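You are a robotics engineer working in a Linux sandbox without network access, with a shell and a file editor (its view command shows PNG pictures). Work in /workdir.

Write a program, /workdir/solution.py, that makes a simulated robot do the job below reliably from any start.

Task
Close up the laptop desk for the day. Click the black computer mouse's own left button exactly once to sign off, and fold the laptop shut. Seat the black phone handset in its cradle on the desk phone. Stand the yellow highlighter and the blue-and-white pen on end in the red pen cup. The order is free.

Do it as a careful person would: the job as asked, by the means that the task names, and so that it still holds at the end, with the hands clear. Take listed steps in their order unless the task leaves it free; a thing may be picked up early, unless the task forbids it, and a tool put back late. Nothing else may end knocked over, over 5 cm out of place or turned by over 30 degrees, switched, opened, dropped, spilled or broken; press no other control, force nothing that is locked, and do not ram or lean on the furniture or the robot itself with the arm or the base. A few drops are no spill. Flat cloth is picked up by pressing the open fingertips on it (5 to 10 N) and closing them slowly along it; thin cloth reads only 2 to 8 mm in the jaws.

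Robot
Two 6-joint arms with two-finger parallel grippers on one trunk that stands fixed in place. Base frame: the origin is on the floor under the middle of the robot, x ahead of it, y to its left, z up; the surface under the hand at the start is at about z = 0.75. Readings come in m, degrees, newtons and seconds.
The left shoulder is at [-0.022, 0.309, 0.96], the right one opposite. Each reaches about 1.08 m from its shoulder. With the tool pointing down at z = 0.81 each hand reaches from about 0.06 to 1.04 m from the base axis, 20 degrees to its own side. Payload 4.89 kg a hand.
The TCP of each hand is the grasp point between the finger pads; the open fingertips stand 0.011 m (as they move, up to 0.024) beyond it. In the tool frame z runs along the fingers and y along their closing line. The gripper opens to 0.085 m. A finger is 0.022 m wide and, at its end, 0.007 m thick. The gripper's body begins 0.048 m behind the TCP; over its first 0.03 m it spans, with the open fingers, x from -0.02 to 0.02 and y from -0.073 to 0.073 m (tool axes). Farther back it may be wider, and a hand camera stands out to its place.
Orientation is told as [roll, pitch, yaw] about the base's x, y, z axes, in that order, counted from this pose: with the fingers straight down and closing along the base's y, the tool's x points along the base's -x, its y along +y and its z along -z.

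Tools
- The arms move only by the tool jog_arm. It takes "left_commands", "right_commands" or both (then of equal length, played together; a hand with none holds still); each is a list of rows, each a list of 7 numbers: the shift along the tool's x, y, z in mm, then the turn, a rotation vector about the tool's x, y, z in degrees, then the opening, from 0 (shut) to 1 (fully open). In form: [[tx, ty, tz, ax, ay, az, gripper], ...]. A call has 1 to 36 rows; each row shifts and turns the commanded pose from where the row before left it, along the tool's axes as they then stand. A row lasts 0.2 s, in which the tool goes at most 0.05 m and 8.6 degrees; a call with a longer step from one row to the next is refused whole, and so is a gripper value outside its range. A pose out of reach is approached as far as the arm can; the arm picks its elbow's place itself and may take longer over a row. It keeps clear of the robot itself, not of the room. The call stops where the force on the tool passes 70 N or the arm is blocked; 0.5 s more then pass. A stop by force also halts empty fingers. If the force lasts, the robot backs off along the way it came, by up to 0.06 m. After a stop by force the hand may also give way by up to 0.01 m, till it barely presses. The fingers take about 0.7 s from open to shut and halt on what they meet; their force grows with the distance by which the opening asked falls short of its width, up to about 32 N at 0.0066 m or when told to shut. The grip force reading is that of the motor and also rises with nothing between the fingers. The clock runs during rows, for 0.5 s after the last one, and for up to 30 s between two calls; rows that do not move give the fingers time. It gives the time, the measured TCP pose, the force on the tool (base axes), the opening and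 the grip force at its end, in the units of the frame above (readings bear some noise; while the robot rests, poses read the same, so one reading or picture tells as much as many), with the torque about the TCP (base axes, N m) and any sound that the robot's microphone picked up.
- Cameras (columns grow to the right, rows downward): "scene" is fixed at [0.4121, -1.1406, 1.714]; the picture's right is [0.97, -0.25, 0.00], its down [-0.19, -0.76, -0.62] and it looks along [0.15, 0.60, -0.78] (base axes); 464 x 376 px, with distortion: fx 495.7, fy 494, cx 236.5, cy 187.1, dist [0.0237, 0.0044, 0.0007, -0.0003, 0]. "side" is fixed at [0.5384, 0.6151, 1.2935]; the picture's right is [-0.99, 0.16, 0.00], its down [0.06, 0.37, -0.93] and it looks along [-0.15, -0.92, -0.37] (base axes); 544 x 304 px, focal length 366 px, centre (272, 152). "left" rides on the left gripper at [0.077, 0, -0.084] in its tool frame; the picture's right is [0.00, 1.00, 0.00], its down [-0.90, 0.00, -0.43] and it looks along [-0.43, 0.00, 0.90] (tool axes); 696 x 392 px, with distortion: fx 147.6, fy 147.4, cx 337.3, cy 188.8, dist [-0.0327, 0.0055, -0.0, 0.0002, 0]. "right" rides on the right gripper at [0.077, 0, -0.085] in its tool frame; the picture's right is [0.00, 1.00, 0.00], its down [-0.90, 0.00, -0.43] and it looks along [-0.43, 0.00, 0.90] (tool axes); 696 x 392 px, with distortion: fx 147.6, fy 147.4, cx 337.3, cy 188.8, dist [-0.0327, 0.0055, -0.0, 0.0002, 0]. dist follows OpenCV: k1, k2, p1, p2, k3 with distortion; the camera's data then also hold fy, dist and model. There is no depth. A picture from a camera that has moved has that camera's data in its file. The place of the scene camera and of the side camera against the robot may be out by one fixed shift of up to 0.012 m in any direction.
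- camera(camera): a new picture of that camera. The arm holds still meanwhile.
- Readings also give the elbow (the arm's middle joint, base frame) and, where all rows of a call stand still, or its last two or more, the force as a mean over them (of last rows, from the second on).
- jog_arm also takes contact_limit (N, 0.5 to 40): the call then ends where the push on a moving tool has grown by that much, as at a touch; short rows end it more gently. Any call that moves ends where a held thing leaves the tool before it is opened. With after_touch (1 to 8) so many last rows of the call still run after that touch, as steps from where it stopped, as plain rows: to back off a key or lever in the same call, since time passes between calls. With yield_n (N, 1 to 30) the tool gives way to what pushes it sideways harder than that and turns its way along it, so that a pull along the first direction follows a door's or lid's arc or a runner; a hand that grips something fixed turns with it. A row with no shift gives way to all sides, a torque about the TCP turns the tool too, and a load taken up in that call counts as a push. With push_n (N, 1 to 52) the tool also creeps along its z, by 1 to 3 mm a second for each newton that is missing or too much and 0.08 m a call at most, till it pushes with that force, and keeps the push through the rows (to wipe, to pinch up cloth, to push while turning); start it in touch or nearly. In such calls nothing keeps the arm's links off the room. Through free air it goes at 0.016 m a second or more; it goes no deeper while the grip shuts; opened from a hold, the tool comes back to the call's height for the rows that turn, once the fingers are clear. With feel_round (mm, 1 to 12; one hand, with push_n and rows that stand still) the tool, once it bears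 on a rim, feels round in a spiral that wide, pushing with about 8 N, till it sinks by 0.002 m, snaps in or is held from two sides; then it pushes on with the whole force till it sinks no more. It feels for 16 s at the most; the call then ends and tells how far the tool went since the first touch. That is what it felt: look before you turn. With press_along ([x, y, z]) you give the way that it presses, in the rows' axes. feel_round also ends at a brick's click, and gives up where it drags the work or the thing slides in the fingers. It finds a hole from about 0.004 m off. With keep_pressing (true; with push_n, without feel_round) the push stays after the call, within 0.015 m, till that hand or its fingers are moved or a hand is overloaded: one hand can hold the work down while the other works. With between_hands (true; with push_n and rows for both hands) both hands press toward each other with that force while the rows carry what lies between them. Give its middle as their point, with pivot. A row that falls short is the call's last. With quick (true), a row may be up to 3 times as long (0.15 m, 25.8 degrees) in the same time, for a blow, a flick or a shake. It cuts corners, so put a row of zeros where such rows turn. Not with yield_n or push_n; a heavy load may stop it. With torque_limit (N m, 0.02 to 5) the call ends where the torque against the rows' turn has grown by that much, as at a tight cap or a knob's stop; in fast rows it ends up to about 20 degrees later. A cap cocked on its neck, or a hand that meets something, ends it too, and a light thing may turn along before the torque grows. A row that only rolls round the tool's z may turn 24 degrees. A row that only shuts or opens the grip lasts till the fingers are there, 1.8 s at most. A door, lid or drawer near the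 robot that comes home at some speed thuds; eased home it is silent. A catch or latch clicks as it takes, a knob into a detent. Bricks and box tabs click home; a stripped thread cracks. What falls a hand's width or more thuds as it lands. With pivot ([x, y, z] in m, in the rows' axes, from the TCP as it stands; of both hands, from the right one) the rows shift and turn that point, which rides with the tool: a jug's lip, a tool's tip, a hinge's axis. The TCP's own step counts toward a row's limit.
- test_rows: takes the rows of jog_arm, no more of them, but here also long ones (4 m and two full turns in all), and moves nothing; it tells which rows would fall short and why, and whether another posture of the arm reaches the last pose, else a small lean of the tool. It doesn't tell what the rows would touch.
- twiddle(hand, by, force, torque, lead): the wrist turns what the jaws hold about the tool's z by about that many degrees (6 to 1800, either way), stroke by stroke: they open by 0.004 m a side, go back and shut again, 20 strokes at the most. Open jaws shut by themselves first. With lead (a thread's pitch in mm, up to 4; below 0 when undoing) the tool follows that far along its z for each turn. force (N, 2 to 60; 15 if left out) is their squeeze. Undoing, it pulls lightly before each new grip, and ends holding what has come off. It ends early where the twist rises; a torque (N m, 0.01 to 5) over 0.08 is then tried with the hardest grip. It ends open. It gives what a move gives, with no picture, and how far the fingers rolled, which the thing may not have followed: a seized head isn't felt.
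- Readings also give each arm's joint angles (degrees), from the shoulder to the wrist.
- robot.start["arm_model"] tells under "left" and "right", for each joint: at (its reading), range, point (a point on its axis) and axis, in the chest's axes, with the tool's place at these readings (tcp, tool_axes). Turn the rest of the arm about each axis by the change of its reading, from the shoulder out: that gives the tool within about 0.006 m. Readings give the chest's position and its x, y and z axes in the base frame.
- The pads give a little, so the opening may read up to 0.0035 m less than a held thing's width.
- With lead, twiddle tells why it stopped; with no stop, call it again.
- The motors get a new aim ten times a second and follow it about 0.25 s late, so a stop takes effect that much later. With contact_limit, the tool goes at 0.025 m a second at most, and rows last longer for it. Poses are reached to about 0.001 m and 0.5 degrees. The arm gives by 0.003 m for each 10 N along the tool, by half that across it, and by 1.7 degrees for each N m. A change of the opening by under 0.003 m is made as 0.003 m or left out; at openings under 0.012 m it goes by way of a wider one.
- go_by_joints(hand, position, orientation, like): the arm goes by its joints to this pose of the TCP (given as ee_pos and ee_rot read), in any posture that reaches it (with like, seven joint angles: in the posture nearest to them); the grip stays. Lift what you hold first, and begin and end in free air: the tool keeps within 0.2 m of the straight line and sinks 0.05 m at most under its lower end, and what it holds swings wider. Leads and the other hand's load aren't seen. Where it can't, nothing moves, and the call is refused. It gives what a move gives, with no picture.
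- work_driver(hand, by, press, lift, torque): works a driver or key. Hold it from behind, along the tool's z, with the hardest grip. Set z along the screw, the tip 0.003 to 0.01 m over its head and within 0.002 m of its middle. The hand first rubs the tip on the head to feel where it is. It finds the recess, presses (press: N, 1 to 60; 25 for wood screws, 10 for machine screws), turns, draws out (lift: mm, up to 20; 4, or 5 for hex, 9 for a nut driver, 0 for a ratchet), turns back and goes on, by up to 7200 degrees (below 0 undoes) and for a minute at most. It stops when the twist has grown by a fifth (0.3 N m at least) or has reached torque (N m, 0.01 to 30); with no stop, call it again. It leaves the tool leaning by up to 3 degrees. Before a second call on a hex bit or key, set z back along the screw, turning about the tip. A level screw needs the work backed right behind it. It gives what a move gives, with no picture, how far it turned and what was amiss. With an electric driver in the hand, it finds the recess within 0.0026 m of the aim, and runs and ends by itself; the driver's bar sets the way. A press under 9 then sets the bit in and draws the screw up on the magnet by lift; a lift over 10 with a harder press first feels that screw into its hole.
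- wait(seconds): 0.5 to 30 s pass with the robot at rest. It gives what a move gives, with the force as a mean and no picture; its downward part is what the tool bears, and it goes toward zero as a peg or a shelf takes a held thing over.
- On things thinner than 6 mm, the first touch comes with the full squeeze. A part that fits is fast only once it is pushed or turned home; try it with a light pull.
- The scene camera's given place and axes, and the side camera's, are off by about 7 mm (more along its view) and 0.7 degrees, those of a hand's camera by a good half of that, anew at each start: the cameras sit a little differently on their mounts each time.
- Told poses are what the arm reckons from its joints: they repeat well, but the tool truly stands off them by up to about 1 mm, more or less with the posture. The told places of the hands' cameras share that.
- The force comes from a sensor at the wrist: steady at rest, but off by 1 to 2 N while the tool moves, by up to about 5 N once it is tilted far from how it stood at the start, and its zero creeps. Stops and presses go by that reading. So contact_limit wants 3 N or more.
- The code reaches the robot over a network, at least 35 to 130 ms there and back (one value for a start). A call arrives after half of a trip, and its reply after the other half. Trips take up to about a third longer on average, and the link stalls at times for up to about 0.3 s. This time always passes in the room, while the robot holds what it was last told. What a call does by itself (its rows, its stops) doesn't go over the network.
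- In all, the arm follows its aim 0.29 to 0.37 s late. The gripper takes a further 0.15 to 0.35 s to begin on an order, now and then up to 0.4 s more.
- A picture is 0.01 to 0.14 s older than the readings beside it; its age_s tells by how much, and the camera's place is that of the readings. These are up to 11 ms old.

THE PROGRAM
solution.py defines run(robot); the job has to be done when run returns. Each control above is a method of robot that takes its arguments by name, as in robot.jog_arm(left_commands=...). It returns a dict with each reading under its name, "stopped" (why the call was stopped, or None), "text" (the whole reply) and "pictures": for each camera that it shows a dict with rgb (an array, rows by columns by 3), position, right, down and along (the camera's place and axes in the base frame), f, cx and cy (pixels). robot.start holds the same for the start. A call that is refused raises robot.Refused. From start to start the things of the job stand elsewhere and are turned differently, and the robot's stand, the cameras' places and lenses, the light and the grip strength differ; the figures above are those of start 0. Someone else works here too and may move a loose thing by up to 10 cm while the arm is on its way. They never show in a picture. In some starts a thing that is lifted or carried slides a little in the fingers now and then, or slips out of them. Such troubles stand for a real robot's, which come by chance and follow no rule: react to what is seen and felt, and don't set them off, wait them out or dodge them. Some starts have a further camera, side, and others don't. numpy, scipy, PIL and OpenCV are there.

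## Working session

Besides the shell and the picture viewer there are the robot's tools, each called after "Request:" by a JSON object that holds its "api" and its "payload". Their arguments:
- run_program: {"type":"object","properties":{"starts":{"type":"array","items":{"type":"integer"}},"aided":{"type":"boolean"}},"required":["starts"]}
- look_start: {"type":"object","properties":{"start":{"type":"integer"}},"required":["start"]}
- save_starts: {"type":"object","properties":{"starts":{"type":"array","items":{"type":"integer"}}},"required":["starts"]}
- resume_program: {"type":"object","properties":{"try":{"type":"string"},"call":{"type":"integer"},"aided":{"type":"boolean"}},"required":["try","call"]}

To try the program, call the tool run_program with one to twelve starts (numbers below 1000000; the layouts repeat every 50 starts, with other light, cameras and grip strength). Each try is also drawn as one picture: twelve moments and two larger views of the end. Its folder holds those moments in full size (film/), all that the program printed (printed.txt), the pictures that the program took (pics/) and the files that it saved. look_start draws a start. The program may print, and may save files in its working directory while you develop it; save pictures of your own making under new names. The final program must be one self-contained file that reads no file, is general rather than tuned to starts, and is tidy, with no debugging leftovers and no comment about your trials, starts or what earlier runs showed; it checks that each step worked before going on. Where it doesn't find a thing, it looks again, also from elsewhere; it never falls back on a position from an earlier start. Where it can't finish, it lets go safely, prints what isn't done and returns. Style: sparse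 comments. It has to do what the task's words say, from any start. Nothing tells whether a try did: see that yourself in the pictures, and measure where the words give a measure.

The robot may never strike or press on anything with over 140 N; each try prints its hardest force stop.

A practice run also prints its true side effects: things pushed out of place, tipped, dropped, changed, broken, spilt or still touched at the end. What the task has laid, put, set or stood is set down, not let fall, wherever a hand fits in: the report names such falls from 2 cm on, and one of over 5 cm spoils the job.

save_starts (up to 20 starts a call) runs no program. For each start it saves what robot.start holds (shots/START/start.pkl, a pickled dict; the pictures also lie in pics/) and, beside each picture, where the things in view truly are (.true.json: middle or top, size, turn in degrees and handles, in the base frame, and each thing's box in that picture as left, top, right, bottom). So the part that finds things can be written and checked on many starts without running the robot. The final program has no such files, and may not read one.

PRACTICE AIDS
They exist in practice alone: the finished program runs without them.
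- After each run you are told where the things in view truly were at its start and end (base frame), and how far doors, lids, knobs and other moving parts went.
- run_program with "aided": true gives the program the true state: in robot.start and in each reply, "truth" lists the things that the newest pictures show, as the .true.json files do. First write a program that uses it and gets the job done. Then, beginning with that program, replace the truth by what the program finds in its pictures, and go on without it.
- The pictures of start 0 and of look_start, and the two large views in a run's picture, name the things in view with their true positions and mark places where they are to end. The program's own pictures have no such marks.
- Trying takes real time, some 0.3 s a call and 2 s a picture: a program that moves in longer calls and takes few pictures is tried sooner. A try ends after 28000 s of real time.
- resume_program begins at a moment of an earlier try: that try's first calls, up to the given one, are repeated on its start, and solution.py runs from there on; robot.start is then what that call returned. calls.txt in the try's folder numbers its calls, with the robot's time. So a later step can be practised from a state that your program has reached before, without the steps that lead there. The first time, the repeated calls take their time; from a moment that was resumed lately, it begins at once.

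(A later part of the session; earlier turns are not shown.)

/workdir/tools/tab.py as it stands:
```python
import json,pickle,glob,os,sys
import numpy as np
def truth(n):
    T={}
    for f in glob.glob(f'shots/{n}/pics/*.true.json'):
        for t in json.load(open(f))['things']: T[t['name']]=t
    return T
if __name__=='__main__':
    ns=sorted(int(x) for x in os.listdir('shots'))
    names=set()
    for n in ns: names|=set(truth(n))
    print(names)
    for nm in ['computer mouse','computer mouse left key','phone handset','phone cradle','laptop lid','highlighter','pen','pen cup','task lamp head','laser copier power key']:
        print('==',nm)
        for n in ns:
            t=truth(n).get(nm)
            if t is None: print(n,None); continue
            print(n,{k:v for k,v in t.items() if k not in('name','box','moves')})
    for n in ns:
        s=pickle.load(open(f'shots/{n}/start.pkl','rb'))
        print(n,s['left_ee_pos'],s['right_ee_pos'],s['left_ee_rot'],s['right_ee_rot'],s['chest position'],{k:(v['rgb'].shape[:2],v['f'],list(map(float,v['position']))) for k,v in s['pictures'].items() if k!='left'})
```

```bash
cd /workdir; mkdir -p src
cat > src/core.py <<'E'
"""Closes up the laptop desk with the right arm: mouse click, laptop lid, handset, highlighter and pen."""
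from itertools import combinations, product

import cv2
import numpy as np
from scipy.optimize import least_squares, minimize
from scipy.spatial.transform import Rotation

X, Y, UP = np.eye(3)
DESK = 0.75
norm = np.linalg.norm


class Setback(Exception):
    """A step did not work and may be tried again."""


# ---------------------------------------------------------------- poses

def turn(axis, degrees):
    return Rotation.from_rotvec(np.radians(degrees) * np.asarray(axis, float)).as_matrix()


def level(degrees):
    return turn(UP, degrees)[:, 0]


def bearing(v):
    return np.degrees(np.arctan2(v[1], v[0]))


def pose(R=np.eye(3), p=(0, 0, 0)):
    T = np.eye(4)
    T[:3, :3], T[:3, 3] = R, p
    return T


def placed(x, y, z, yaw):
    return pose(turn(UP, yaw), (x, y, z))


def shifted(T, v):
    T = T.copy()
    T[..., :3, 3] += v
    return T


def apply(T, points):
    return np.asarray(points) @ T[:3, :3].T + T[:3, 3]


def pointing(heading, tilt=0, roll=0):
    """Tool axes with the fingers tilted from straight down toward the heading."""
    return turn(UP, heading) @ turn(Y, 180 - tilt) @ turn(UP, roll)


def line(A, B, step=0.02, swing=4.0):
    spin = Rotation.from_matrix(A[:3, :3].T @ B[:3, :3]).as_rotvec()
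    n = int(np.ceil(max(norm(B[:3, 3] - A[:3, 3]) / step, np.degrees(norm(spin)) / swing, 1)))
    s = np.linspace(0, 1, n + 1)[:, None]
    path = shifted(np.repeat(A[None], n + 1, 0), s * (B[:3, 3] - A[:3, 3]))
    path[:, :3, :3] = A[:3, :3] @ Rotation.from_rotvec(s * spin).as_matrix()
    return path


def sweep(A, B, bulge, long_way):
    """From A to B, turning about the vertical by the short or the long way, and bowed out by bulge."""
    q = Rotation.from_matrix(B[:3, :3] @ A[:3, :3].T).as_quat(canonical=True)
    yaw = 2 * np.arctan2(q[2], q[3])
    lean = Rotation.from_matrix(turn(UP, -np.degrees(yaw)) @ B[:3, :3] @ A[:3, :3].T).as_rotvec()
    yaw -= long_way * np.copysign(2 * np.pi, yaw)
    way = B[:3, 3] - A[:3, 3]
    n = int(np.ceil(max((norm(way) + np.pi * norm(bulge)) / 0.02, np.degrees(np.hypot(yaw, norm(lean))) / 4, 1)))
    s = np.linspace(0, 1, n + 1)[:, None]
    path = shifted(np.repeat(A[None], n + 1, 0), s * way + np.sin(np.pi * s) * bulge)
    path[:, :3, :3] = (Rotation.from_rotvec(s * yaw * UP) * Rotation.from_rotvec(s * lean)).as_matrix() @ A[:3, :3]
    return path


# ---------------------------------------------------------------- shapes

class Box:
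    def __init__(self, frame, low, high):
        low, high = np.array(low, float), np.array(high, float)
        self.inverse = np.linalg.inv(frame @ pose(p=(low + high) / 2))
        self.half = (high - low) / 2

    def distance(self, points):
        d = abs(apply(self.inverse, points)) - self.half
        return norm(np.maximum(d, 0), axis=-1) + np.minimum(d.max(-1), 0)


class Cup:
    FLOOR, RIM, FOOT_RADIUS, RIM_RADIUS = DESK + 0.007, DESK + 0.105, 0.030, 0.0417

    def __init__(self, xy, hollow=False):
        self.xy, self.hollow = np.array(xy[:2]), hollow

    @classmethod
    def radius(cls, z):
        return np.interp(z, (DESK, cls.RIM), (cls.FOOT_RADIUS, cls.RIM_RADIUS))

    def distance(self, points):
        out = norm(points[..., :2] - self.xy, axis=-1) - self.radius(points[..., 2])
        out = abs(out) if self.hollow else np.maximum(out, 0)
        return np.hypot(out, np.maximum(points[..., 2] - self.RIM, 0)) - 0.0015


def balls(T, half, radius):
    """Spheres that fill a box."""
    ticks = [np.linspace(radius - h, h - radius, int(np.ceil(max(h - radius, 0) / radius)) + 1) for h in half]
    centres = apply(T, list(product(*ticks)))
    return np.c_[centres, np.full(len(centres), radius)]


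# ---------------------------------------------------------------- the arm

FULL_WIDTH = 0.085
UPPER_ARM, FOREARM, ARM_OFFSET, WRIST, HAND = 0.425, 0.392, 0.134, 0.1, 0.242
JOINT_LOW = np.array([-150, -80, 8, -55, 15, -172])
JOINT_HIGH = np.array([150, 100, 160, 262, 165, 172])


def fingertip(width):
    """How far the fingertips stand beyond the TCP."""
    return np.sqrt(0.0575 ** 2 - (width / 2 - 0.0055) ** 2) - 0.033


def hand_balls(width):
    a, e = width / 2, fingertip(width)
    knuckle = 0.8 * (1 - width / FULL_WIDTH) - 0.12
    crank = np.array([0.0306 + 0.0317 * np.cos(knuckle), -0.0835 + 0.0317 * np.sin(knuckle)])
    outer, inner = np.array([a + 0.0257, e - 0.051]), np.array([a + 0.0077, e - 0.0445])
    side = [(x, a + 0.0035, e - d, 0.0037) for x in (-0.0078, 0.0078) for d in (0.003, 0.012, 0.021, 0.030)]
    side += [(x, *(inner + s * (outer - inner)), 0.007) for x in (-0.007, 0.007) for s in (0, 0.5, 1)]
    side += [(x, *(outer + s * (crank - outer)), 0.009) for x in (-0.006, 0.006) for s in (0.35, 0.7, 1)]
    side += [(x, *(inner + s * ((0.013, -0.078) - inner)), 0.007) for x in (-0.013, 0.013) for s in (0, 0.35, 0.7)]
    side += [(0, 0.018, -0.085, 0.027), (-0.04, 0.007, -0.092, 0.016), (-0.04, 0.007, -0.11, 0.016)]
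    middle = [(0, 0, z, 0.041) for z in (-0.115, -0.14, -0.165)] + [(0, 0, z, 0.046) for z in (-0.195, -0.225, -0.255)]
    middle += [(0.083, 0, -0.099, 0.026), (0.055, 0, -0.11, 0.014)]
    return np.vstack([side, np.array(side) * (1, -1, 1, 1), middle])


def solve_joints(T, base):
    """Joint angles and link spheres of the elbow-up posture for a batch of tool poses."""
    z = T[:, :3, 2]
    w = T[:, :3, 3] - HAND * z - base
    pan = np.arctan2(w[:, 1], w[:, 0]) - np.arcsin(ARM_OFFSET / np.maximum(norm(w[:, :2], axis=1), ARM_OFFSET))
    ahead = np.stack([np.cos(pan), np.sin(pan), 0 * pan], 1)
    left = np.cross(UP, ahead)
    pitch = np.arctan2(-(z * ahead).sum(1), -z[:, 2])
    link = np.cos(pitch)[:, None] * ahead - np.sin(pitch)[:, None] * UP
    end = w - WRIST * link - ARM_OFFSET * left
    bend = np.arccos(np.clip(((end ** 2).sum(1) - UPPER_ARM ** 2 - FOREARM ** 2) / (2 * UPPER_ARM * FOREARM), -1, 1))
    lift = np.arctan2((end * ahead).sum(1), end[:, 2]) - np.arctan2(FOREARM * np.sin(bend),
                                                                    UPPER_ARM + FOREARM * np.cos(bend))
    roll = np.arctan2((T[:, :3, 1] * link).sum(1), -(T[:, :3, 0] * link).sum(1))
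    yaw = np.arccos(np.clip((z * left).sum(1), -1, 1))
    q = np.degrees(np.stack([pan, lift, bend, lift + bend - pitch, yaw, roll], 1))
    q[:, 3] = (q[:, 3] + 76) % 360 - 76
    elbow = UPPER_ARM * (np.sin(lift)[:, None] * ahead + np.cos(lift)[:, None] * UP)
    parts = [(elbow * s + 0.138 * left, 0.06) for s in np.linspace(0, 1, 8)]
    parts += [(elbow + s * left, 0.065) for s in (0.07, 0)]
    parts += [(elbow + (end - elbow) * s + 0.007 * left, 0.047) for s in np.linspace(0.12, 0.88, 7)]
    parts += [(end + s * left, 0.048) for s in (-0.01, 0.03, 0.07)]
    parts += [(w - s * link, 0.046) for s in (0.115, 0.08, 0.04)]
    return q, np.stack([c for c, _ in parts], 1) + base, np.array([r for _, r in parts])


class Arm:
    """The right arm, with the obstacles that it has to keep clear of."""

    def __init__(self, robot):
        self.robot, self.reply = robot, robot.start
        self.base = np.add(robot.start["chest position"], robot.start["arm_model"]["right"]["point"][0])
        self.opening = FULL_WIDTH
        self.load = np.zeros((0, 4))
        self.obstacles = {
            "stand": [Box(pose(), (-0.3, -0.65, 0), (0.2, 0.65, 0.8)), Box(pose(), (-0.2, -0.06, 0), (0.04, 0.06, 2))],
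            "desk": [Box(pose(), (-1, -2, 0), (2, 2, DESK))]}

    @property
    def pose(self):
        return self.pose_of("right")

    @property
    def force(self):
        return np.array(self.reply["right_ft_force"])

    @property
    def width(self):
        return self.reply["right_width"]

    def pose_of(self, hand):
        R = Rotation.from_euler("xyz", self.reply[hand + "_ee_rot"], degrees=True).as_matrix()
        return pose(R @ pointing(0), self.reply[hand + "_ee_pos"])

    def clearance(self, T, opening=None, load=None, ignore=(), extra=()):
        """Free room at each tool pose; being 5 degrees from a joint's limit counts as 1 cm."""
        T = np.asarray(T)
        hand = np.vstack([hand_balls(self.opening if opening is None else opening),
                          self.load if load is None else load])
        q, links, link_radii = solve_joints(T, self.base)
        room = 0.002 * np.minimum(q - JOINT_LOW, JOINT_HIGH - q).min(1)
        ok = room > 0
        centres = np.concatenate([hand[:, :3] @ T[ok, :3, :3].transpose(0, 2, 1) + T[ok, None, :3, 3], links[ok]], 1)
        radii = np.r_[hand[:, 3], link_radii]
        shapes = [s for name, group in self.obstacles.items() if name not in ignore for s in group] + list(extra)
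        for shape in shapes:
            room[ok] = np.minimum(room[ok], (shape.distance(centres) - radii).min(1))
        low = np.nonzero(hand[:, 2] > -0.17)[0]
        own = np.concatenate([links[ok, :19], np.broadcast_to(self.base - 0.08 * UP, (ok.sum(), 1, 3))], 1)
        gaps = norm(centres[:, low, None] - own[:, None], axis=3) - hand[low, 3, None] - np.r_[link_radii[:19], 0.09]
        room[ok] = np.minimum(room[ok], gaps.min((1, 2), initial=1) - 0.005)
        return room

    def path_clearance(self, path, **options):
        if len(path) > 1 and abs(np.diff(solve_joints(path, self.base)[0], axis=0)).max() > 25:
            return -1
        return self.clearance(path, **options).min()

    def effort(self, T):
        """The largest joint move that leads to each pose."""
        return abs(solve_joints(np.asarray(T), self.base)[0] - solve_joints(self.pose[None], self.base)[0]).max(1)

    def route(self, goal, start=None, **options):
        """The lowest clear path to the goal, or None."""
        start = self.pose if start is None else start
        ends = self.clearance([start, goal], **options)
        if ends[1] < 0.002:
            return None
        best, best_room = None, min(0.006, ends.min() - 0.001)
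        low = min(start[2, 3], goal[2, 3])
        ways = [(rise, bulge) for rise in (0, 0.04, 0.08, 0.13, 0.19, 0.26)
                for bulge in [0 * X] + [r * level(a) for r in (0.06, 0.13) for a in range(0, 360, 60)]]
        for rise, bulge in sorted(ways, key=lambda way: way[0] + 0.6 * norm(way[1])):
            A, B = (shifted(T, max(low + rise - T[2, 3], 0) * UP) for T in (start, goal))
            for long_way in (False, True):
                path = np.concatenate([line(start, A)[:-1], sweep(A, B, bulge, long_way), line(B, goal)[1:]])
                room = self.path_clearance(path, **options)
                if room >= min(0.018, ends.min() - 0.001):
                    return path
                if room > best_room:
                    best, best_room = path, room
        return best

    def jog(self, rows, hand="right", **options):
        """Plays rows of shifts and turns; false if a call was stopped."""
        grip = self.opening / FULL_WIDTH if hand == "right" else 1
        rows = [[float(v) for v in (*row, grip)] for row in rows]
        for i in range(0, len(rows), 36):
            self.reply = self.robot.jog_arm(**{hand + "_commands": rows[i:i + 36]}, **options)
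            if self.reply["stopped"]:
                return False
        return True

    def follow(self, path, hand="right", **options):
        steps = np.linalg.inv(path[:-1]) @ path[1:]
        spins = Rotation.from_matrix(steps[:, :3, :3]).as_rotvec(degrees=True)
        return self.jog(np.c_[1000 * steps[:, :3, 3], spins], hand, **options)

    def move(self, goal, step=0.02, **options):
        return self.follow(line(self.pose, goal, step), **options)

    def travel(self, goal):
        path = self.route(goal)
        if path is None:
            raise Setback("no clear way")
        if not self.follow(path[np.r_[0:len(path) - 1:2, -1]]):
            raise Setback("stopped on the way: " + self.reply["stopped"])
        if norm(self.pose[:3, 3] - goal[:3, 3]) > 0.01:
            raise Setback("the arm fell short")

    def settle(self, goal):
        for _ in range(2):
            if norm(self.pose[:3, 3] - goal[:3, 3]) > 0.0008:
                self.move(goal)

    def feel(self, shift, limit, step=0.001):
        """Moves by shift till a touch; true if there was one."""
        return not self.move(shifted(self.pose, shift), step, contact_limit=limit)

    def grip(self, opening):
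        self.opening = opening
        self.jog([[0] * 6])
E
cat > src/job.py <<'E'


# ---------------------------------------------------------------- the job

class Stick:
    """A long thing. Its frame has z along it toward its head and y across its wider side."""

    def __init__(self, name, size, colour=None, mark=0):
        self.name, self.half, self.colour, self.mark = name, np.array(size) / 2, colour, mark

    def box(self, T):
        return Box(T, -self.half, self.half)

    def balls(self, T):
        return balls(T, self.half, min(self.half[0], 0.007))


HANDSET = Stick("handset", (0.026, 0.046, 0.150))
HIGHLIGHTER = Stick("highlighter", (0.016, 0.024, 0.081), "yellow", 0.052)
PEN = Stick("pen", (0.0095, 0.0095, 0.140), "blue", 0.048)
POCKET_FLOOR, POCKET_RIM = 0.012, 0.042
LID_LENGTH, HINGE = 0.22, np.array([0.109, 0, 0.024])


def furniture(room):
    """What stands round the work, in the frame of the copier's front left foot."""
    desk = room @ placed(0, 0, 0, 50)
    return {
        "copier": [Box(room, (0, -0.39, 0), (0.36, 0, 0.275)), Box(room, (-0.025, -0.33, 0), (0, -0.06, 0.12)),
                   Box(room, (-0.043, -0.365, 0.2), (0, -0.02, 0.258)), Box(room, (0, -0.39, 0.27), (0.35, -0.02, 0.345))],
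        "wall": [Box(desk, (0.365, -1, 0), (1, 2, 1)), Box(desk, (0.22, -1, 0.56), (1, 2, 1))],
        "lamp": [Box(desk, (-0.02, 0.09, 0.565), (0.4, 0.165, 0.7))],
        "plant": [Box(desk, (0.23, -0.35, 0), (0.4, -0.15, 0.55))],
        "keyboard": [Box(desk @ placed(-0.037, 0.393, 0, 17), (0, 0, 0), (0.155, 0.45, 0.025))],
        "stapler": [Box(desk @ placed(-0.24, -0.035, 0, 35), (-0.08, -0.02, 0), (0.08, 0.02, 0.06))],
        "cables": [Box(desk, (0.12, 0.44, 0), (0.34, 0.72, 0.035))]}


def lid_frame(laptop, angle):
    """Origin on the hinge, -x along the lid, z out of its back."""
    return laptop @ pose(turn(Y, angle), HINGE)


def side_grasps(stick, T, tilts, depths):
    """Tool poses, in the frame of a lying stick, that take it near one end with a corner of the pads."""
    for sign, tilt, depth in product((1, -1), tilts, depths):
        along = -sign * T[:3, 2]
        across = np.cross(UP, along)
        width = 2 * abs(across @ T[:3, :3]) @ stick.half
        height = 2 * abs(T[2, :3]) @ stick.half
        if stick is PEN:
            width, height, depth = 2 * stick.half[0], 2 * stick.half[0], depth + (sign < 0) * 0.012
        R = pointing(bearing(along), tilt, 180)
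        corner = T[:3, 3] - along * (stick.half[2] - depth) + (0.001 - height / 2) * UP
        yield np.linalg.inv(T) @ pose(R, corner - R @ (-0.011, 0, fingertip(width))), width, sign, tilt, depth


def top_grasps(T, tilts):
    """Tool poses, in the frame of the standing handset, that take it by its upper end."""
    for (yaw, width), tilt in product(((0, 0.046), (180, 0.046), (90, 0.026), (-90, 0.026)), tilts):
        R = pointing(bearing(T[:3, 0]) + yaw, tilt)
        pad = T[:3, 3] + (HANDSET.half[2] - 0.019) * UP
        yield np.linalg.inv(T) @ pose(R, pad - R @ (0, 0, fingertip(width) - 0.017)), width, np.sign(T[2, 2]), tilt


def on_end(grasp, sign, half, heading, lean, foot):
    """The tool pose that stands a held stick on foot, with its top leaning away from the hand."""
    up = grasp[2, :3] * sign
    flat = Z_TOOL - up * up[2] if abs(up[2]) < 0.999 else -X
    flat = flat / norm(flat)
    R = turn(UP, heading) @ turn(Y, lean) @ np.array([flat, np.cross(up, flat), up])
    return pose(R, foot - R @ apply(np.linalg.inv(grasp), -sign * half[2] * UP))


Z_TOOL = UP


class Job:
    def __init__(self, robot):
        self.robot, self.arm = robot, Arm(robot)
        self.eye = Eye(robot, self.arm)
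        self.clicked = False

    # ------------------------------------------------------------ looking

    def park_left_arm(self):
        self.arm.follow(line(self.arm.pose_of("left"), pose(pointing(0), (0.42, 0.48, 1.2)), 0.04), hand="left")

    def survey(self):
        self.arm.move(shifted(self.arm.pose, [0.43, -0.52, 1.12] - self.arm.pose[:3, 3]), 0.04)
        for x, y, z, heading, tilt in SURVEY:
            self.arm.follow(line(self.arm.pose, pose(pointing(heading, tilt), (x, y, z)), 0.04, 8))
            self.eye.look("survey")
        self.eye.calibrate()
        self.arm.obstacles.update(furniture(self.eye.room()))
        self.note_laptop()
        self.note_phone()
        self.note_mouse()
        self.note_cup()
        for stick in (HANDSET, HIGHLIGHTER, PEN):
            self.note_stick(stick)

    def view(self, target, distance, zenith, headings, tag):
        """Takes a picture of the target from the first of these headings that can be reached."""
        for extra, heading in product((0, 0.04, 0.08), headings):
            R = pointing(heading, zenith - 10)
            camera = target - (distance + extra) * pointing(heading, zenith)[:, 2]
            goal = pose(R, camera - R @ (0.077, 0, -0.084))
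            if self.arm.clearance([goal])[0] > 0.02 and self.arm.route(goal) is not None:
                self.arm.travel(goal)
                return self.eye.look(tag)

    def note_laptop(self):
        self.laptop, self.lid_angle = self.eye.laptop()
        self.arm.obstacles["laptop"] = [Box(self.laptop, (-0.11, -0.175, 0), (0.115, 0.175, 0.018))]
        self.arm.obstacles["lid"] = [Box(lid_frame(self.laptop, self.lid_angle), (-LID_LENGTH, -0.175, -0.006),
                                         (0, 0.175, 0.006))]

    def note_phone(self):
        self.phone = self.eye.phone()
        self.arm.obstacles["cradle"] = [Box(self.phone, (-0.088, -0.03, 0), (0.076, 0.03, POCKET_RIM))]
        self.arm.obstacles["phone"] = [Box(self.phone, (-0.088, -0.14, 0), (0.08, -0.032, 0.055)),
                                       Box(self.phone, (-0.04, -0.14, 0), (0.08, -0.032, 0.075)),
                                       Box(self.phone, (0.01, -0.14, 0), (0.08, -0.032, 0.092))]

    def note_mouse(self):
        self.mouse = self.eye.mouse()
        self.arm.obstacles["mouse"] = [Box(self.mouse, (-0.053, -0.031, 0), (0.053, 0.031, 0.038))]

    def note_cup(self):
        self.cup = self.eye.cup()
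        self.arm.obstacles["cup"] = [Cup(self.cup)]

    def note_stick(self, stick):
        T = self.eye.stick(stick)
        self.arm.obstacles[stick.name] = [stick.box(T)]
        return T

    # ------------------------------------------------------------ mouse

    def click_mouse(self):
        arm = self.arm
        yaw = bearing(self.mouse[:3, 0])
        for heading in (yaw - 110, yaw + 110, yaw):
            self.view(apply(self.mouse, (0, 0, 0.02)), 0.19, 20, (heading, heading + 25, heading - 25), "mouse")
        self.note_mouse()
        hover = shifted(self.mouse @ pose(pointing(0), (0.043, 0.019, 0.031 + fingertip(0))), 0.03 * UP)
        arm.opening = 0
        arm.travel(hover)
        self.eye.look("mouse hover")
        self.note_mouse()
        hover = shifted(self.mouse @ pose(pointing(0), (0.043, 0.019, 0.031 + fingertip(0))), 0.03 * UP)
        arm.travel(hover)
        arm.move(shifted(hover, -0.022 * UP))
        arm.settle(shifted(hover, -0.022 * UP))
        arm.jog([[0, 0, 1.5, 0, 0, 0]] * 12 + [[0, 0, -10, 0, 0, 0]] * 3, contact_limit=4, after_touch=3)
        print("mouse:", arm.reply["stopped"], arm.reply.get("heard"), arm.reply["text"][:400])
        self.clicked = "click" in arm.reply["text"]
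        arm.move(shifted(hover, 0.02 * UP))

    # ------------------------------------------------------------ laptop

    def lid_stroke(self, offset, R):
        tips = np.array(list(product((-0.011, 0.011), (-0.007, 0.007), (fingertip(0),)))) @ R.T
        spots = [(self.lid_angle + 7, 0.245), (self.lid_angle + 7, 0.22)]
        spots += [(a, 0.195) for a in np.linspace(self.lid_angle + 7, 1, int(self.lid_angle / 1.5) + 5)]
        path = []
        for angle, radius in spots:
            lid = lid_frame(self.laptop, angle)
            behind = 0.006 - (tips @ lid[:3, 2]).min()
            path.append(pose(R, apply(lid, (-radius, offset, behind - (tips[:, :].mean(0) @ lid[:3, 2]) * -1))
                             - tips.mean(0)))
        return np.array(path)

    def close_laptop(self):
        arm = self.arm
        arm.opening = 0
        yaw = bearing(self.laptop[:3, 0])
        options = []
        for offset, tilt, roll in product(np.arange(-0.12, 0.13, 0.03), (5, 15, 22), (0, 90, -90)):
            path = self.lid_stroke(offset, pointing(yaw, tilt, roll))
            room = arm.path_clearance(path[::3], ignore=("lid", "laptop", "desk"))
            if room > 0.008:
                options.append((min(room, 0.035) - 0.08 * abs(offset) - 0.0001 * abs(roll) - 0.0005 * abs(tilt - 15), path))
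        for _, path in sorted(options, key=lambda o: -o[0])[:6]:
            if arm.route(path[0]) is not None:
                break
        else:
            raise Setback("no room to fold the lid")
        arm.travel(path[0])
        arm.move(path[2], contact_limit=8)
        arm.follow(path[2:], contact_limit=30)
        print("lid", arm.reply["stopped"], arm.force)
        touched = arm.feel(-0.012 * UP, 7)
        print("lid", touched, arm.force, arm.pose[:3, 3] - path[-1][:3, 3])
        arm.move(shifted(arm.pose, 0.08 * UP))
        self.eye.look("laptop shut")
        self.note_laptop()

    # ------------------------------------------------------------ carrying

    def pick(self, stick, T, grasp, width):
        """Takes the stick at T; the hand ends just above where it was."""
        arm = self.arm
        goal = T @ grasp
        standing = abs(T[2, 2]) > 0.7
        arm.opening = min(FULL_WIDTH, width + 0.024)
        arm.travel(shifted(goal, 0.06 * UP))
        self.eye.look(stick.name + " hover")
        now = self.note_stick(stick)
        if norm(apply(now, np.outer((1, -1), stick.half * UP)) - apply(T, np.outer((1, -1), stick.half * UP)), axis=1).max() > 0.004:
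            raise Setback("the %s has moved" % stick.name)
        above = 0 if standing else 0.006
        if not arm.move(shifted(goal, above * UP), 0.005, contact_limit=5):
            arm.move(shifted(goal, 0.06 * UP))
            raise Setback("the fingers met something")
        arm.settle(shifted(goal, above * UP))
        if not standing:
            touched = arm.feel(-0.012 * UP, 3)
            print("touch", touched, arm.force, (arm.pose[:3, 3] - goal[:3, 3]).round(4))
            extension = (fingertip(width) - fingertip(arm.opening)) * -goal[2, 2]
            arm.jog([[*(1000 * (extension + 0.0007 + max(arm.force[2], 0) * 0.00025) * goal[2, :3]), 0, 0, 0]])
        self.eye.look(stick.name + " open")
        arm.grip(0)
        print("grip", arm.width, arm.reply["right_finger_force"], arm.force, (arm.pose[:3, 3] - goal[:3, 3]).round(4))
        self.eye.look(stick.name + " shut")
        grasp = np.linalg.inv(T) @ arm.pose
        held = arm.move(shifted(arm.pose, 0.06 * UP))
        self.eye.look(stick.name + " lifted")
        if not held or abs(arm.width - width + 0.0015) > 0.004:
            raise Setback("lost the %s: %s %s" % (stick.name, arm.reply["stopped"], arm.width))
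        del arm.obstacles[stick.name]
        arm.load = stick.balls(np.linalg.inv(grasp))
        return grasp

    def release(self, width, away):
        arm = self.arm
        arm.grip(min(FULL_WIDTH, width))
        arm.load = arm.load[:0]
        arm.move(shifted(arm.pose, away), 0.01)

    # ------------------------------------------------------------ handset

    def seat_handset(self):
        arm = self.arm
        arm.opening = FULL_WIDTH
        self.view(apply(self.phone, (0, -0.05, 0.05)), 0.27, 40, [bearing(self.phone[:3, 0]) + d for d in (0, -15, 15)], "phone")
        self.note_phone()
        T = self.note_stick(HANDSET)
        for heading in (-140, -60, 30):
            self.view(T[:3, 3], 0.26, 25, (heading, heading + 25, heading - 25), "handset")
        T = self.note_stick(HANDSET)
        options = []
        for grasp, width, sign, tilt in top_grasps(T, (20, 27, 34, 42, 50)):
            if width < 0.04:
                continue
            goal = T @ grasp
            load = HANDSET.balls(np.linalg.inv(grasp))
            seat = on_end(grasp, sign, HANDSET.half, bearing(self.phone[:3, 0]), 0, apply(self.phone, POCKET_FLOOR * UP))
            rooms = [arm.path_clearance(line(goal, shifted(goal, 0.06 * UP)), opening=width + 0.024, ignore=("handset",)),
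                     arm.path_clearance(line(seat, shifted(seat, 0.06 * UP)), opening=width + 0.02, ignore=("handset",))]
            print(tilt, np.round(rooms, 3))
            if min(rooms) > 0.008:
                options.append((min(*rooms, 0.025) - 0.0004 * abs(tilt - 30), grasp, width, sign, seat, load))
        for _, grasp, width, sign, seat, load in sorted(options, key=lambda o: -o[0]):
            if arm.route(shifted(seat, 0.045 * UP), shifted(T @ grasp, 0.06 * UP), opening=width, load=load, ignore=("handset",)) is not None:
                break
        else:
            raise Setback("no grasp leads to the cradle")
        grasp = self.pick(HANDSET, T, grasp, width)
        seat = on_end(grasp, sign, HANDSET.half, bearing(self.phone[:3, 0]), 0, apply(self.phone, POCKET_FLOOR * UP))
        arm.travel(shifted(seat, 0.05 * UP - 0.05 * self.phone[:3, 0]))
        self.eye.look("cradle before")
        arm.move(shifted(seat, 0.038 * UP))
        arm.settle(shifted(seat, 0.038 * UP))
        self.eye.look("cradle over")
        touched = arm.feel(-0.044 * UP, 4, 0.0015)
        print("seat", touched, arm.force, (arm.pose[:3, 3] - seat[:3, 3]).round(4), arm.reply["stopped"])
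        self.eye.look("cradle in")
        if arm.pose[2, 3] > seat[2, 3] + 0.015:
            raise Setback("not in the pocket")
        arm.jog([[*(1000 * max(arm.force[2] - 1, 0) * 0.00025 * seat[2, :3]), 0, 0, 0]])
        self.release(width + 0.02, 0.06 * UP)
        arm.obstacles["handset"] = [HANDSET.box(self.phone @ pose(p=(POCKET_FLOOR + 0.075) * UP))]
        self.eye.look("cradle after")

    # ------------------------------------------------------------ pens

    def cup_places(self, stick, grasp, width, sign, headings, others):
        """Scores and tool poses at which the held stick is let go in the cup."""
        arm = self.arm
        lean = 14
        load = stick.balls(np.linalg.inv(grasp))
        drops = np.array([0, 0.003, 0.006, 0.009, 0.012, 0.03, 0.06])
        places = []
        for heading, out in product(headings, (0.004, 0.010)):
            foot = np.r_[self.cup[:2], Cup.FLOOR + stick.half[0] * np.sin(np.radians(lean))] + out * level(heading)
            places.append((heading, on_end(grasp, sign, stick.half, heading, lean, foot)))
        poses = [shifted(T, d * UP) for _, T in places for d in drops]
        ignore = ("cup", "desk", "pen", "highlighter")
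        rooms = arm.clearance(poses, width + 0.008, load, ignore, [Cup(self.cup, True)] + others).reshape(len(places), -1)
        wide = arm.clearance(poses, width + 0.008, load[:0], ("cup", "pen", "highlighter")).reshape(len(places), -1).min(1)
        for (heading, T), room, far in zip(places, rooms, wide):
            fits = np.nonzero(np.minimum.accumulate(room[::-1])[::-1][:5] > 0.002)[0]
            if len(fits) and far > 0.012:
                drop = drops[fits[0]]
                yield min(far, 0.03) - 1.5 * drop + 2 * min(room[fits[0]:].min(), 0.006), shifted(T, drop * UP), drop, heading

    def stand_in_cup(self, stick):
        arm = self.arm
        arm.opening = FULL_WIDTH
        self.view(np.r_[self.cup[:2], Cup.RIM], 0.2, 0, (-150, 150, -90, 90, 0), "cup")
        self.note_cup()
        T = self.note_stick(stick)
        self.view(T[:3, 3], 0.22, 10, (0, 45, -45, 90, -90), stick.name)
        T = self.note_stick(stick)
        others = self.in_cup
        options = []
        tilts, depths = ((40, 50, 60), (0.014,)) if stick is HIGHLIGHTER else ((20, 30, 40), (0.022,))
        for grasp, width, sign, tilt, depth in side_grasps(stick, T, tilts, depths):
            goal = T @ grasp
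            room = arm.path_clearance(line(goal, shifted(goal, 0.06 * UP)), opening=width + 0.024, ignore=(stick.name, "desk"))
            places = list(self.cup_places(stick, grasp, width, sign, range(0, 360, 20), others)) if room > 0.006 else []
            if places:
                swing = abs(solve_joints(np.array([p[1] for p in places]), arm.base)[0] - solve_joints(goal[None], arm.base)[0]).max(1)
                options += [(p[0] + min(room, 0.025) + 0.008 * sign - 0.0001 * s, grasp, width, sign, p, tilt) for p, s in zip(places, swing)]
        for score, grasp, width, sign, (_, place, drop, heading), tilt in sorted(options, key=lambda o: -o[0])[:12]:
            load = stick.balls(np.linalg.inv(grasp))
            if arm.route(shifted(place, (0.125 - drop) * UP), shifted(T @ grasp, 0.06 * UP), opening=width, load=load, ignore=(stick.name,)) is not None:
                break
        else:
            raise Setback("no grasp leads to the cup")
        print(stick.name, "tilt", tilt, "sign", sign, "drop", drop, "heading", heading, len(options))
        self.pick(stick, T, grasp, width)
        arm.travel(shifted(place, (0.125 - drop) * UP))
        self.eye.look("cup over")
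        before = self.cup
        self.note_cup()
        place = shifted(place, np.r_[(self.cup - before)[:2], 0])
        arm.move(shifted(place, (0.125 - drop) * UP))
        touched = not arm.move(shifted(place, 0.015 * UP), 0.005, contact_limit=3) or arm.feel(-(0.015 + (0 if drop else 0.002)) * UP, 3)
        print("cup", touched, arm.force, (arm.pose[:3, 3] - place[:3, 3]).round(4), arm.reply["stopped"])
        self.eye.look("cup in")
        self.in_cup = others + [stick.box(place @ np.linalg.inv(grasp))]
        self.release(width + 0.008, 0.05 * UP - 0.02 * place[:3, 2])
        arm.obstacles[stick.name] = self.in_cup[-1:]
        self.eye.look("cup after")

    def run(self):
        self.in_cup = []
        self.park_left_arm()
        self.survey()
        for step in (self.click_mouse, self.close_laptop, self.seat_handset,
                     lambda: self.stand_in_cup(HIGHLIGHTER), lambda: self.stand_in_cup(PEN)):
            for _ in range(2):
                try:
                    step()
                    break
                except Setback as trouble:
                    print("SETBACK", trouble)
                    self.eye.look("setback")
                    if self.arm.opening == 0 and self.arm.width > 0.004:
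                        return
                    self.arm.load = self.arm.load[:0]
        self.arm.opening = FULL_WIDTH
        self.view(np.r_[self.cup[:2], Cup.RIM], 0.24, 0, (-150, 150, -90, 90, 0), "cup end")


SURVEY = ((0.45, -0.56, 1.04, 0, 0), (0.55, -0.52, 1.04, -15, 35), (0.52, -0.46, 1.04, -85, 25),
          (0.44, -0.28, 1.04, -140, 25), (0.46, -0.12, 1.04, 0, 0), (0.48, -0.3, 1.04, 70, 25))


def run(robot):
    Job(robot).run()
E
cat > src/fake_eye.py <<'E'


import pickle
class Eye:
    def __init__(s, robot, arm):
        s.robot, s.arm, s.T, s.n = robot, arm, {}, 0
        s.take(robot.start)
        for k in ('jog_arm', 'camera'):
            s.wrap(k)
    def wrap(s, k):
        f = getattr(s.robot, k)
        def g(**a):
            r = f(**a); s.take(r)
            if r['stopped'] and 'contact_limit' not in a: print('  STOP', r['stopped'])
            return r
        setattr(s.robot, k, g)
    def take(s, r):
        for t in r.get('truth') or []:
            o = s.T.get(t['name']); c = lambda t: np.array(t.get('centre', t.get('top')))
            if o is not None and norm(c(o) - c(t)) > 0.004 and t['name'] != 'laptop lid' and not len(s.arm.load) and 'cap' not in t['name']:
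                print('  moved', t['name'], c(o), '->', c(t), o.get('yaw'), t.get('yaw'), t.get('tilt'), 'tcp', r.get('right_ee_pos'), r.get('time'))
            s.T[t['name']] = t
    def look(s, tag):
        r = s.robot.camera(camera='right'); p = dict(r['pictures']['right'])
        p.update(pose=s.arm.pose, width=s.arm.width, truth=dict(s.T), tag=tag); p.pop('rgb'); s.n += 1
        pickle.dump(p, open('%02d_%s.pkl' % (s.n, tag.replace(' ', '_')), 'wb'))
        return p
    def calibrate(s): pass
    def room(s): return s.phone() @ placed(-0.185, -0.141, 0, 0)
    def phone(s): t = s.T['phone cradle']; return placed(*t['top'][:2], DESK, t['yaw'] + 90)
    def laptop(s): t = s.T['laptop lid']; return placed(t['pivot'][0] - 0.109, t['centre'][1], DESK, 0), t['now']
    def mouse(s):
        l, r = (np.array(s.T['computer mouse %s key' % k]['centre']) for k in ('left', 'right'))
        t = s.T.get('computer mouse'); yaw = t['yaw'] + 90 if t else 30
        c = t['centre'] if t else (l + r) / 2 - 0.0258 * level(yaw)
        return placed(c[0], c[1], 0.753, yaw)
    def cup(s): return np.array(s.T['pen cup']['centre'])
    def stick(s, k):
        t = s.T[{'handset': 'phone handset'}.get(k.name, k.name)]
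        if k is HANDSET:
            if t['tilt'] > 10: raise Setback('handset lies %s' % t)
            return placed(*t['centre'], t['yaw'] + 90)
        head = level(t['yaw'] + 180) if k is HIGHLIGHTER else level(t['yaw'] - 90)
        return pose(np.c_[UP, np.cross(head, UP), head], np.array(t['centre']) - head * (0.004 if k is HIGHLIGHTER else 0))
E
cat src/core.py src/fake_eye.py src/job.py > solution.py
cat > tools/mock.py <<'E'
"""kinematic stand-in for the robot: checks planning offline"""
import sys,pickle,time,numpy as np; sys.path.insert(0,'tools')
from tab import truth
from scipy.spatial.transform import Rotation as Rot
R0=np.diag([-1.,1,-1])
class Mock:
    def __init__(s,n):
        s.start=pickle.load(open(f'/workdir/shots/{n}/start.pkl','rb')); s.start['truth']=list(truth(n).values()); s.r=dict(s.start); s.r.pop('truth'); s.rows=0
    def camera(s,camera): return dict(stopped=None,pictures={camera:dict(rgb=0)})
    def jog_arm(s,**k):
        r=dict(s.r)
        for h in('left','right'):
            rows=k.get(h+'_commands')
            if not rows: continue
            p=np.array(r[h+'_ee_pos']); R=Rot.from_euler('xyz',r[h+'_ee_rot'],degrees=True).as_matrix()@R0
            for w in rows:
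                assert np.linalg.norm(w[:3])<=50 and np.linalg.norm(w[3:6])<=8.6,w
                p=p+R@w[:3]/1000; R=R@Rot.from_rotvec(w[3:6],degrees=True).as_matrix(); s.rows+=1
            r[h+'_ee_pos']=list(p); r[h+'_ee_rot']=list(Rot.from_matrix(R@R0).as_euler('xyz',degrees=True))
            g=rows[-1][6]*.085
            if h=='right':
                if g>0: r['right_width']=g
                elif len(rows)==1 and not any(rows[0]): r['right_width']=r['right_width']-.0245
        s.r=r; return r
E
cat > v/t.py <<'E'
import sys,os,time; sys.path.insert(0,'tools'); sys.path.insert(0,'.')
from mock import *; import solution as S
s=pickle.load(open('shots/0/start.pkl','rb'))
a=S.Arm(Mock(0)); print(S.solve_joints(np.array([a.pose,S.pose(S.pointing(-115,30),(.585,-.58,.92)),S.pose(S.pointing(-30,70),(.7,-.6,.97))]),a.base)[0].round(1))
ms=[Mock(int(n)) for n in sys.argv[1:]]
os.makedirs('/tmp/w',exist_ok=True); os.chdir('/tmp/w')
for n,m in zip(sys.argv[1:],ms):
    t=time.time(); print('== start',n); S.run(m); print('rows',m.rows,'cpu',time.time()-t)
E
python3 v/t.py 0 36 | cut -c1-150 | grep -v -E '^(left|right)_'
```

```text
[[-33.   -8.6  99.7  91.4  90.  -32.9]
 [-18.4  19.5 105.5 121.2 119.8  97.6]
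 [-25.9  33.1 122.6 225.7  93.9   1.4]]
== start 0
mouse: None None time: 0.0
lid None [0. 0. 0.]
lid False [0. 0. 0.] [ 9.99200722e-16  0.00000000e+00 -1.20000000e-02]
20 [-0.006 -0.049]
27 [-0.009 -0.048]
34 [-0.012 -0.047]
42 [-0.022 -0.044]
50 [-0.043 -0.043]
20 [ 0.052 -0.049]
27 [ 0.046 -0.048]
34 [ 0.039 -0.047]
42 [ 0.033 -0.044]
50 [ 0.026 -0.043]
SETBACK no grasp leads to the cradle
20 [-0.006 -0.049]
27 [-0.009 -0.048]
34 [-0.012 -0.047]
42 [-0.022 -0.044]
50 [-0.043 -0.043]
20 [ 0.052 -0.049]
27 [ 0.046 -0.048]
34 [ 0.039 -0.047]
42 [ 0.033 -0.044]
50 [ 0.026 -0.043]
SETBACK no grasp leads to the cradle
highlighter tilt 60 sign 1 drop 0.0 heading 300 22
touch False [0. 0. 0.] [ 0.    -0.    -0.006]
grip 0.0235 0.1 [0. 0. 0.] [ 0.    -0.    -0.004]
cup False [0. 0. 0.] [-0.     0.    -0.002] None
pen tilt 40 sign 1 drop 0.006 heading 120 10
touch False [0. 0. 0.] [ 0.    -0.    -0.006]
grip 0.009000000000000001 0.1 [0. 0. 0.] [ 0.     -0.     -0.0045]
cup False [0. 0. 0.] [ 0. -0. -0.] None
rows 646 cpu 2.631737470626831
== start 36
mouse: None None time: 0.0
lid None [0. 0. 0.]
lid False [0. 0. 0.] [ 2.99760217e-15 -1.11022302e-16 -1.20000000e-02]
20 [-0.006 -0.051]
27 [-0.007 -0.052]
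34 [-0.007 -0.05 ]
42 [-0.009 -0.044]
50 [-0.01  -0.045]
20 [ 0.032 -0.051]
27 [ 0.031 -0.052]
34 [ 0.031 -0.05 ]
42 [ 0.03  -0.044]
50 [ 0.029 -0.045]
SETBACK no grasp leads to the cradle
20 [-0.006 -0.051]
27 [-0.007 -0.052]
34 [-0.007 -0.05 ]
42 [-0.009 -0.044]
50 [-0.01  -0.045]
20 [ 0.032 -0.051]
27 [ 0.031 -0.052]
34 [ 0.031 -0.05 ]
42 [ 0.03  -0.044]
50 [ 0.029 -0.045]
SETBACK no grasp leads to the cradle
highlighter tilt 60 sign 1 drop 0.0 heading 300 30
touch False [0. 0. 0.] [ 0.     0.    -0.006]
grip 0.0235 0.1 [0. 0. 0.] [ 0.     0.    -0.004]
cup False [0. 0. 0.] [-0.    -0.    -0.002] None
pen tilt 40 sign 1 drop 0.006 heading 100 24
touch False [0. 0. 0.] [ 0.    -0.    -0.006]
grip 0.009000000000000001 0.1 [0. 0. 0.] [ 0.     -0.     -0.0045]
cup False [0. 0. 0.] [ 0. -0. -0.] None
rows 651 cpu 2.9517481327056885
```

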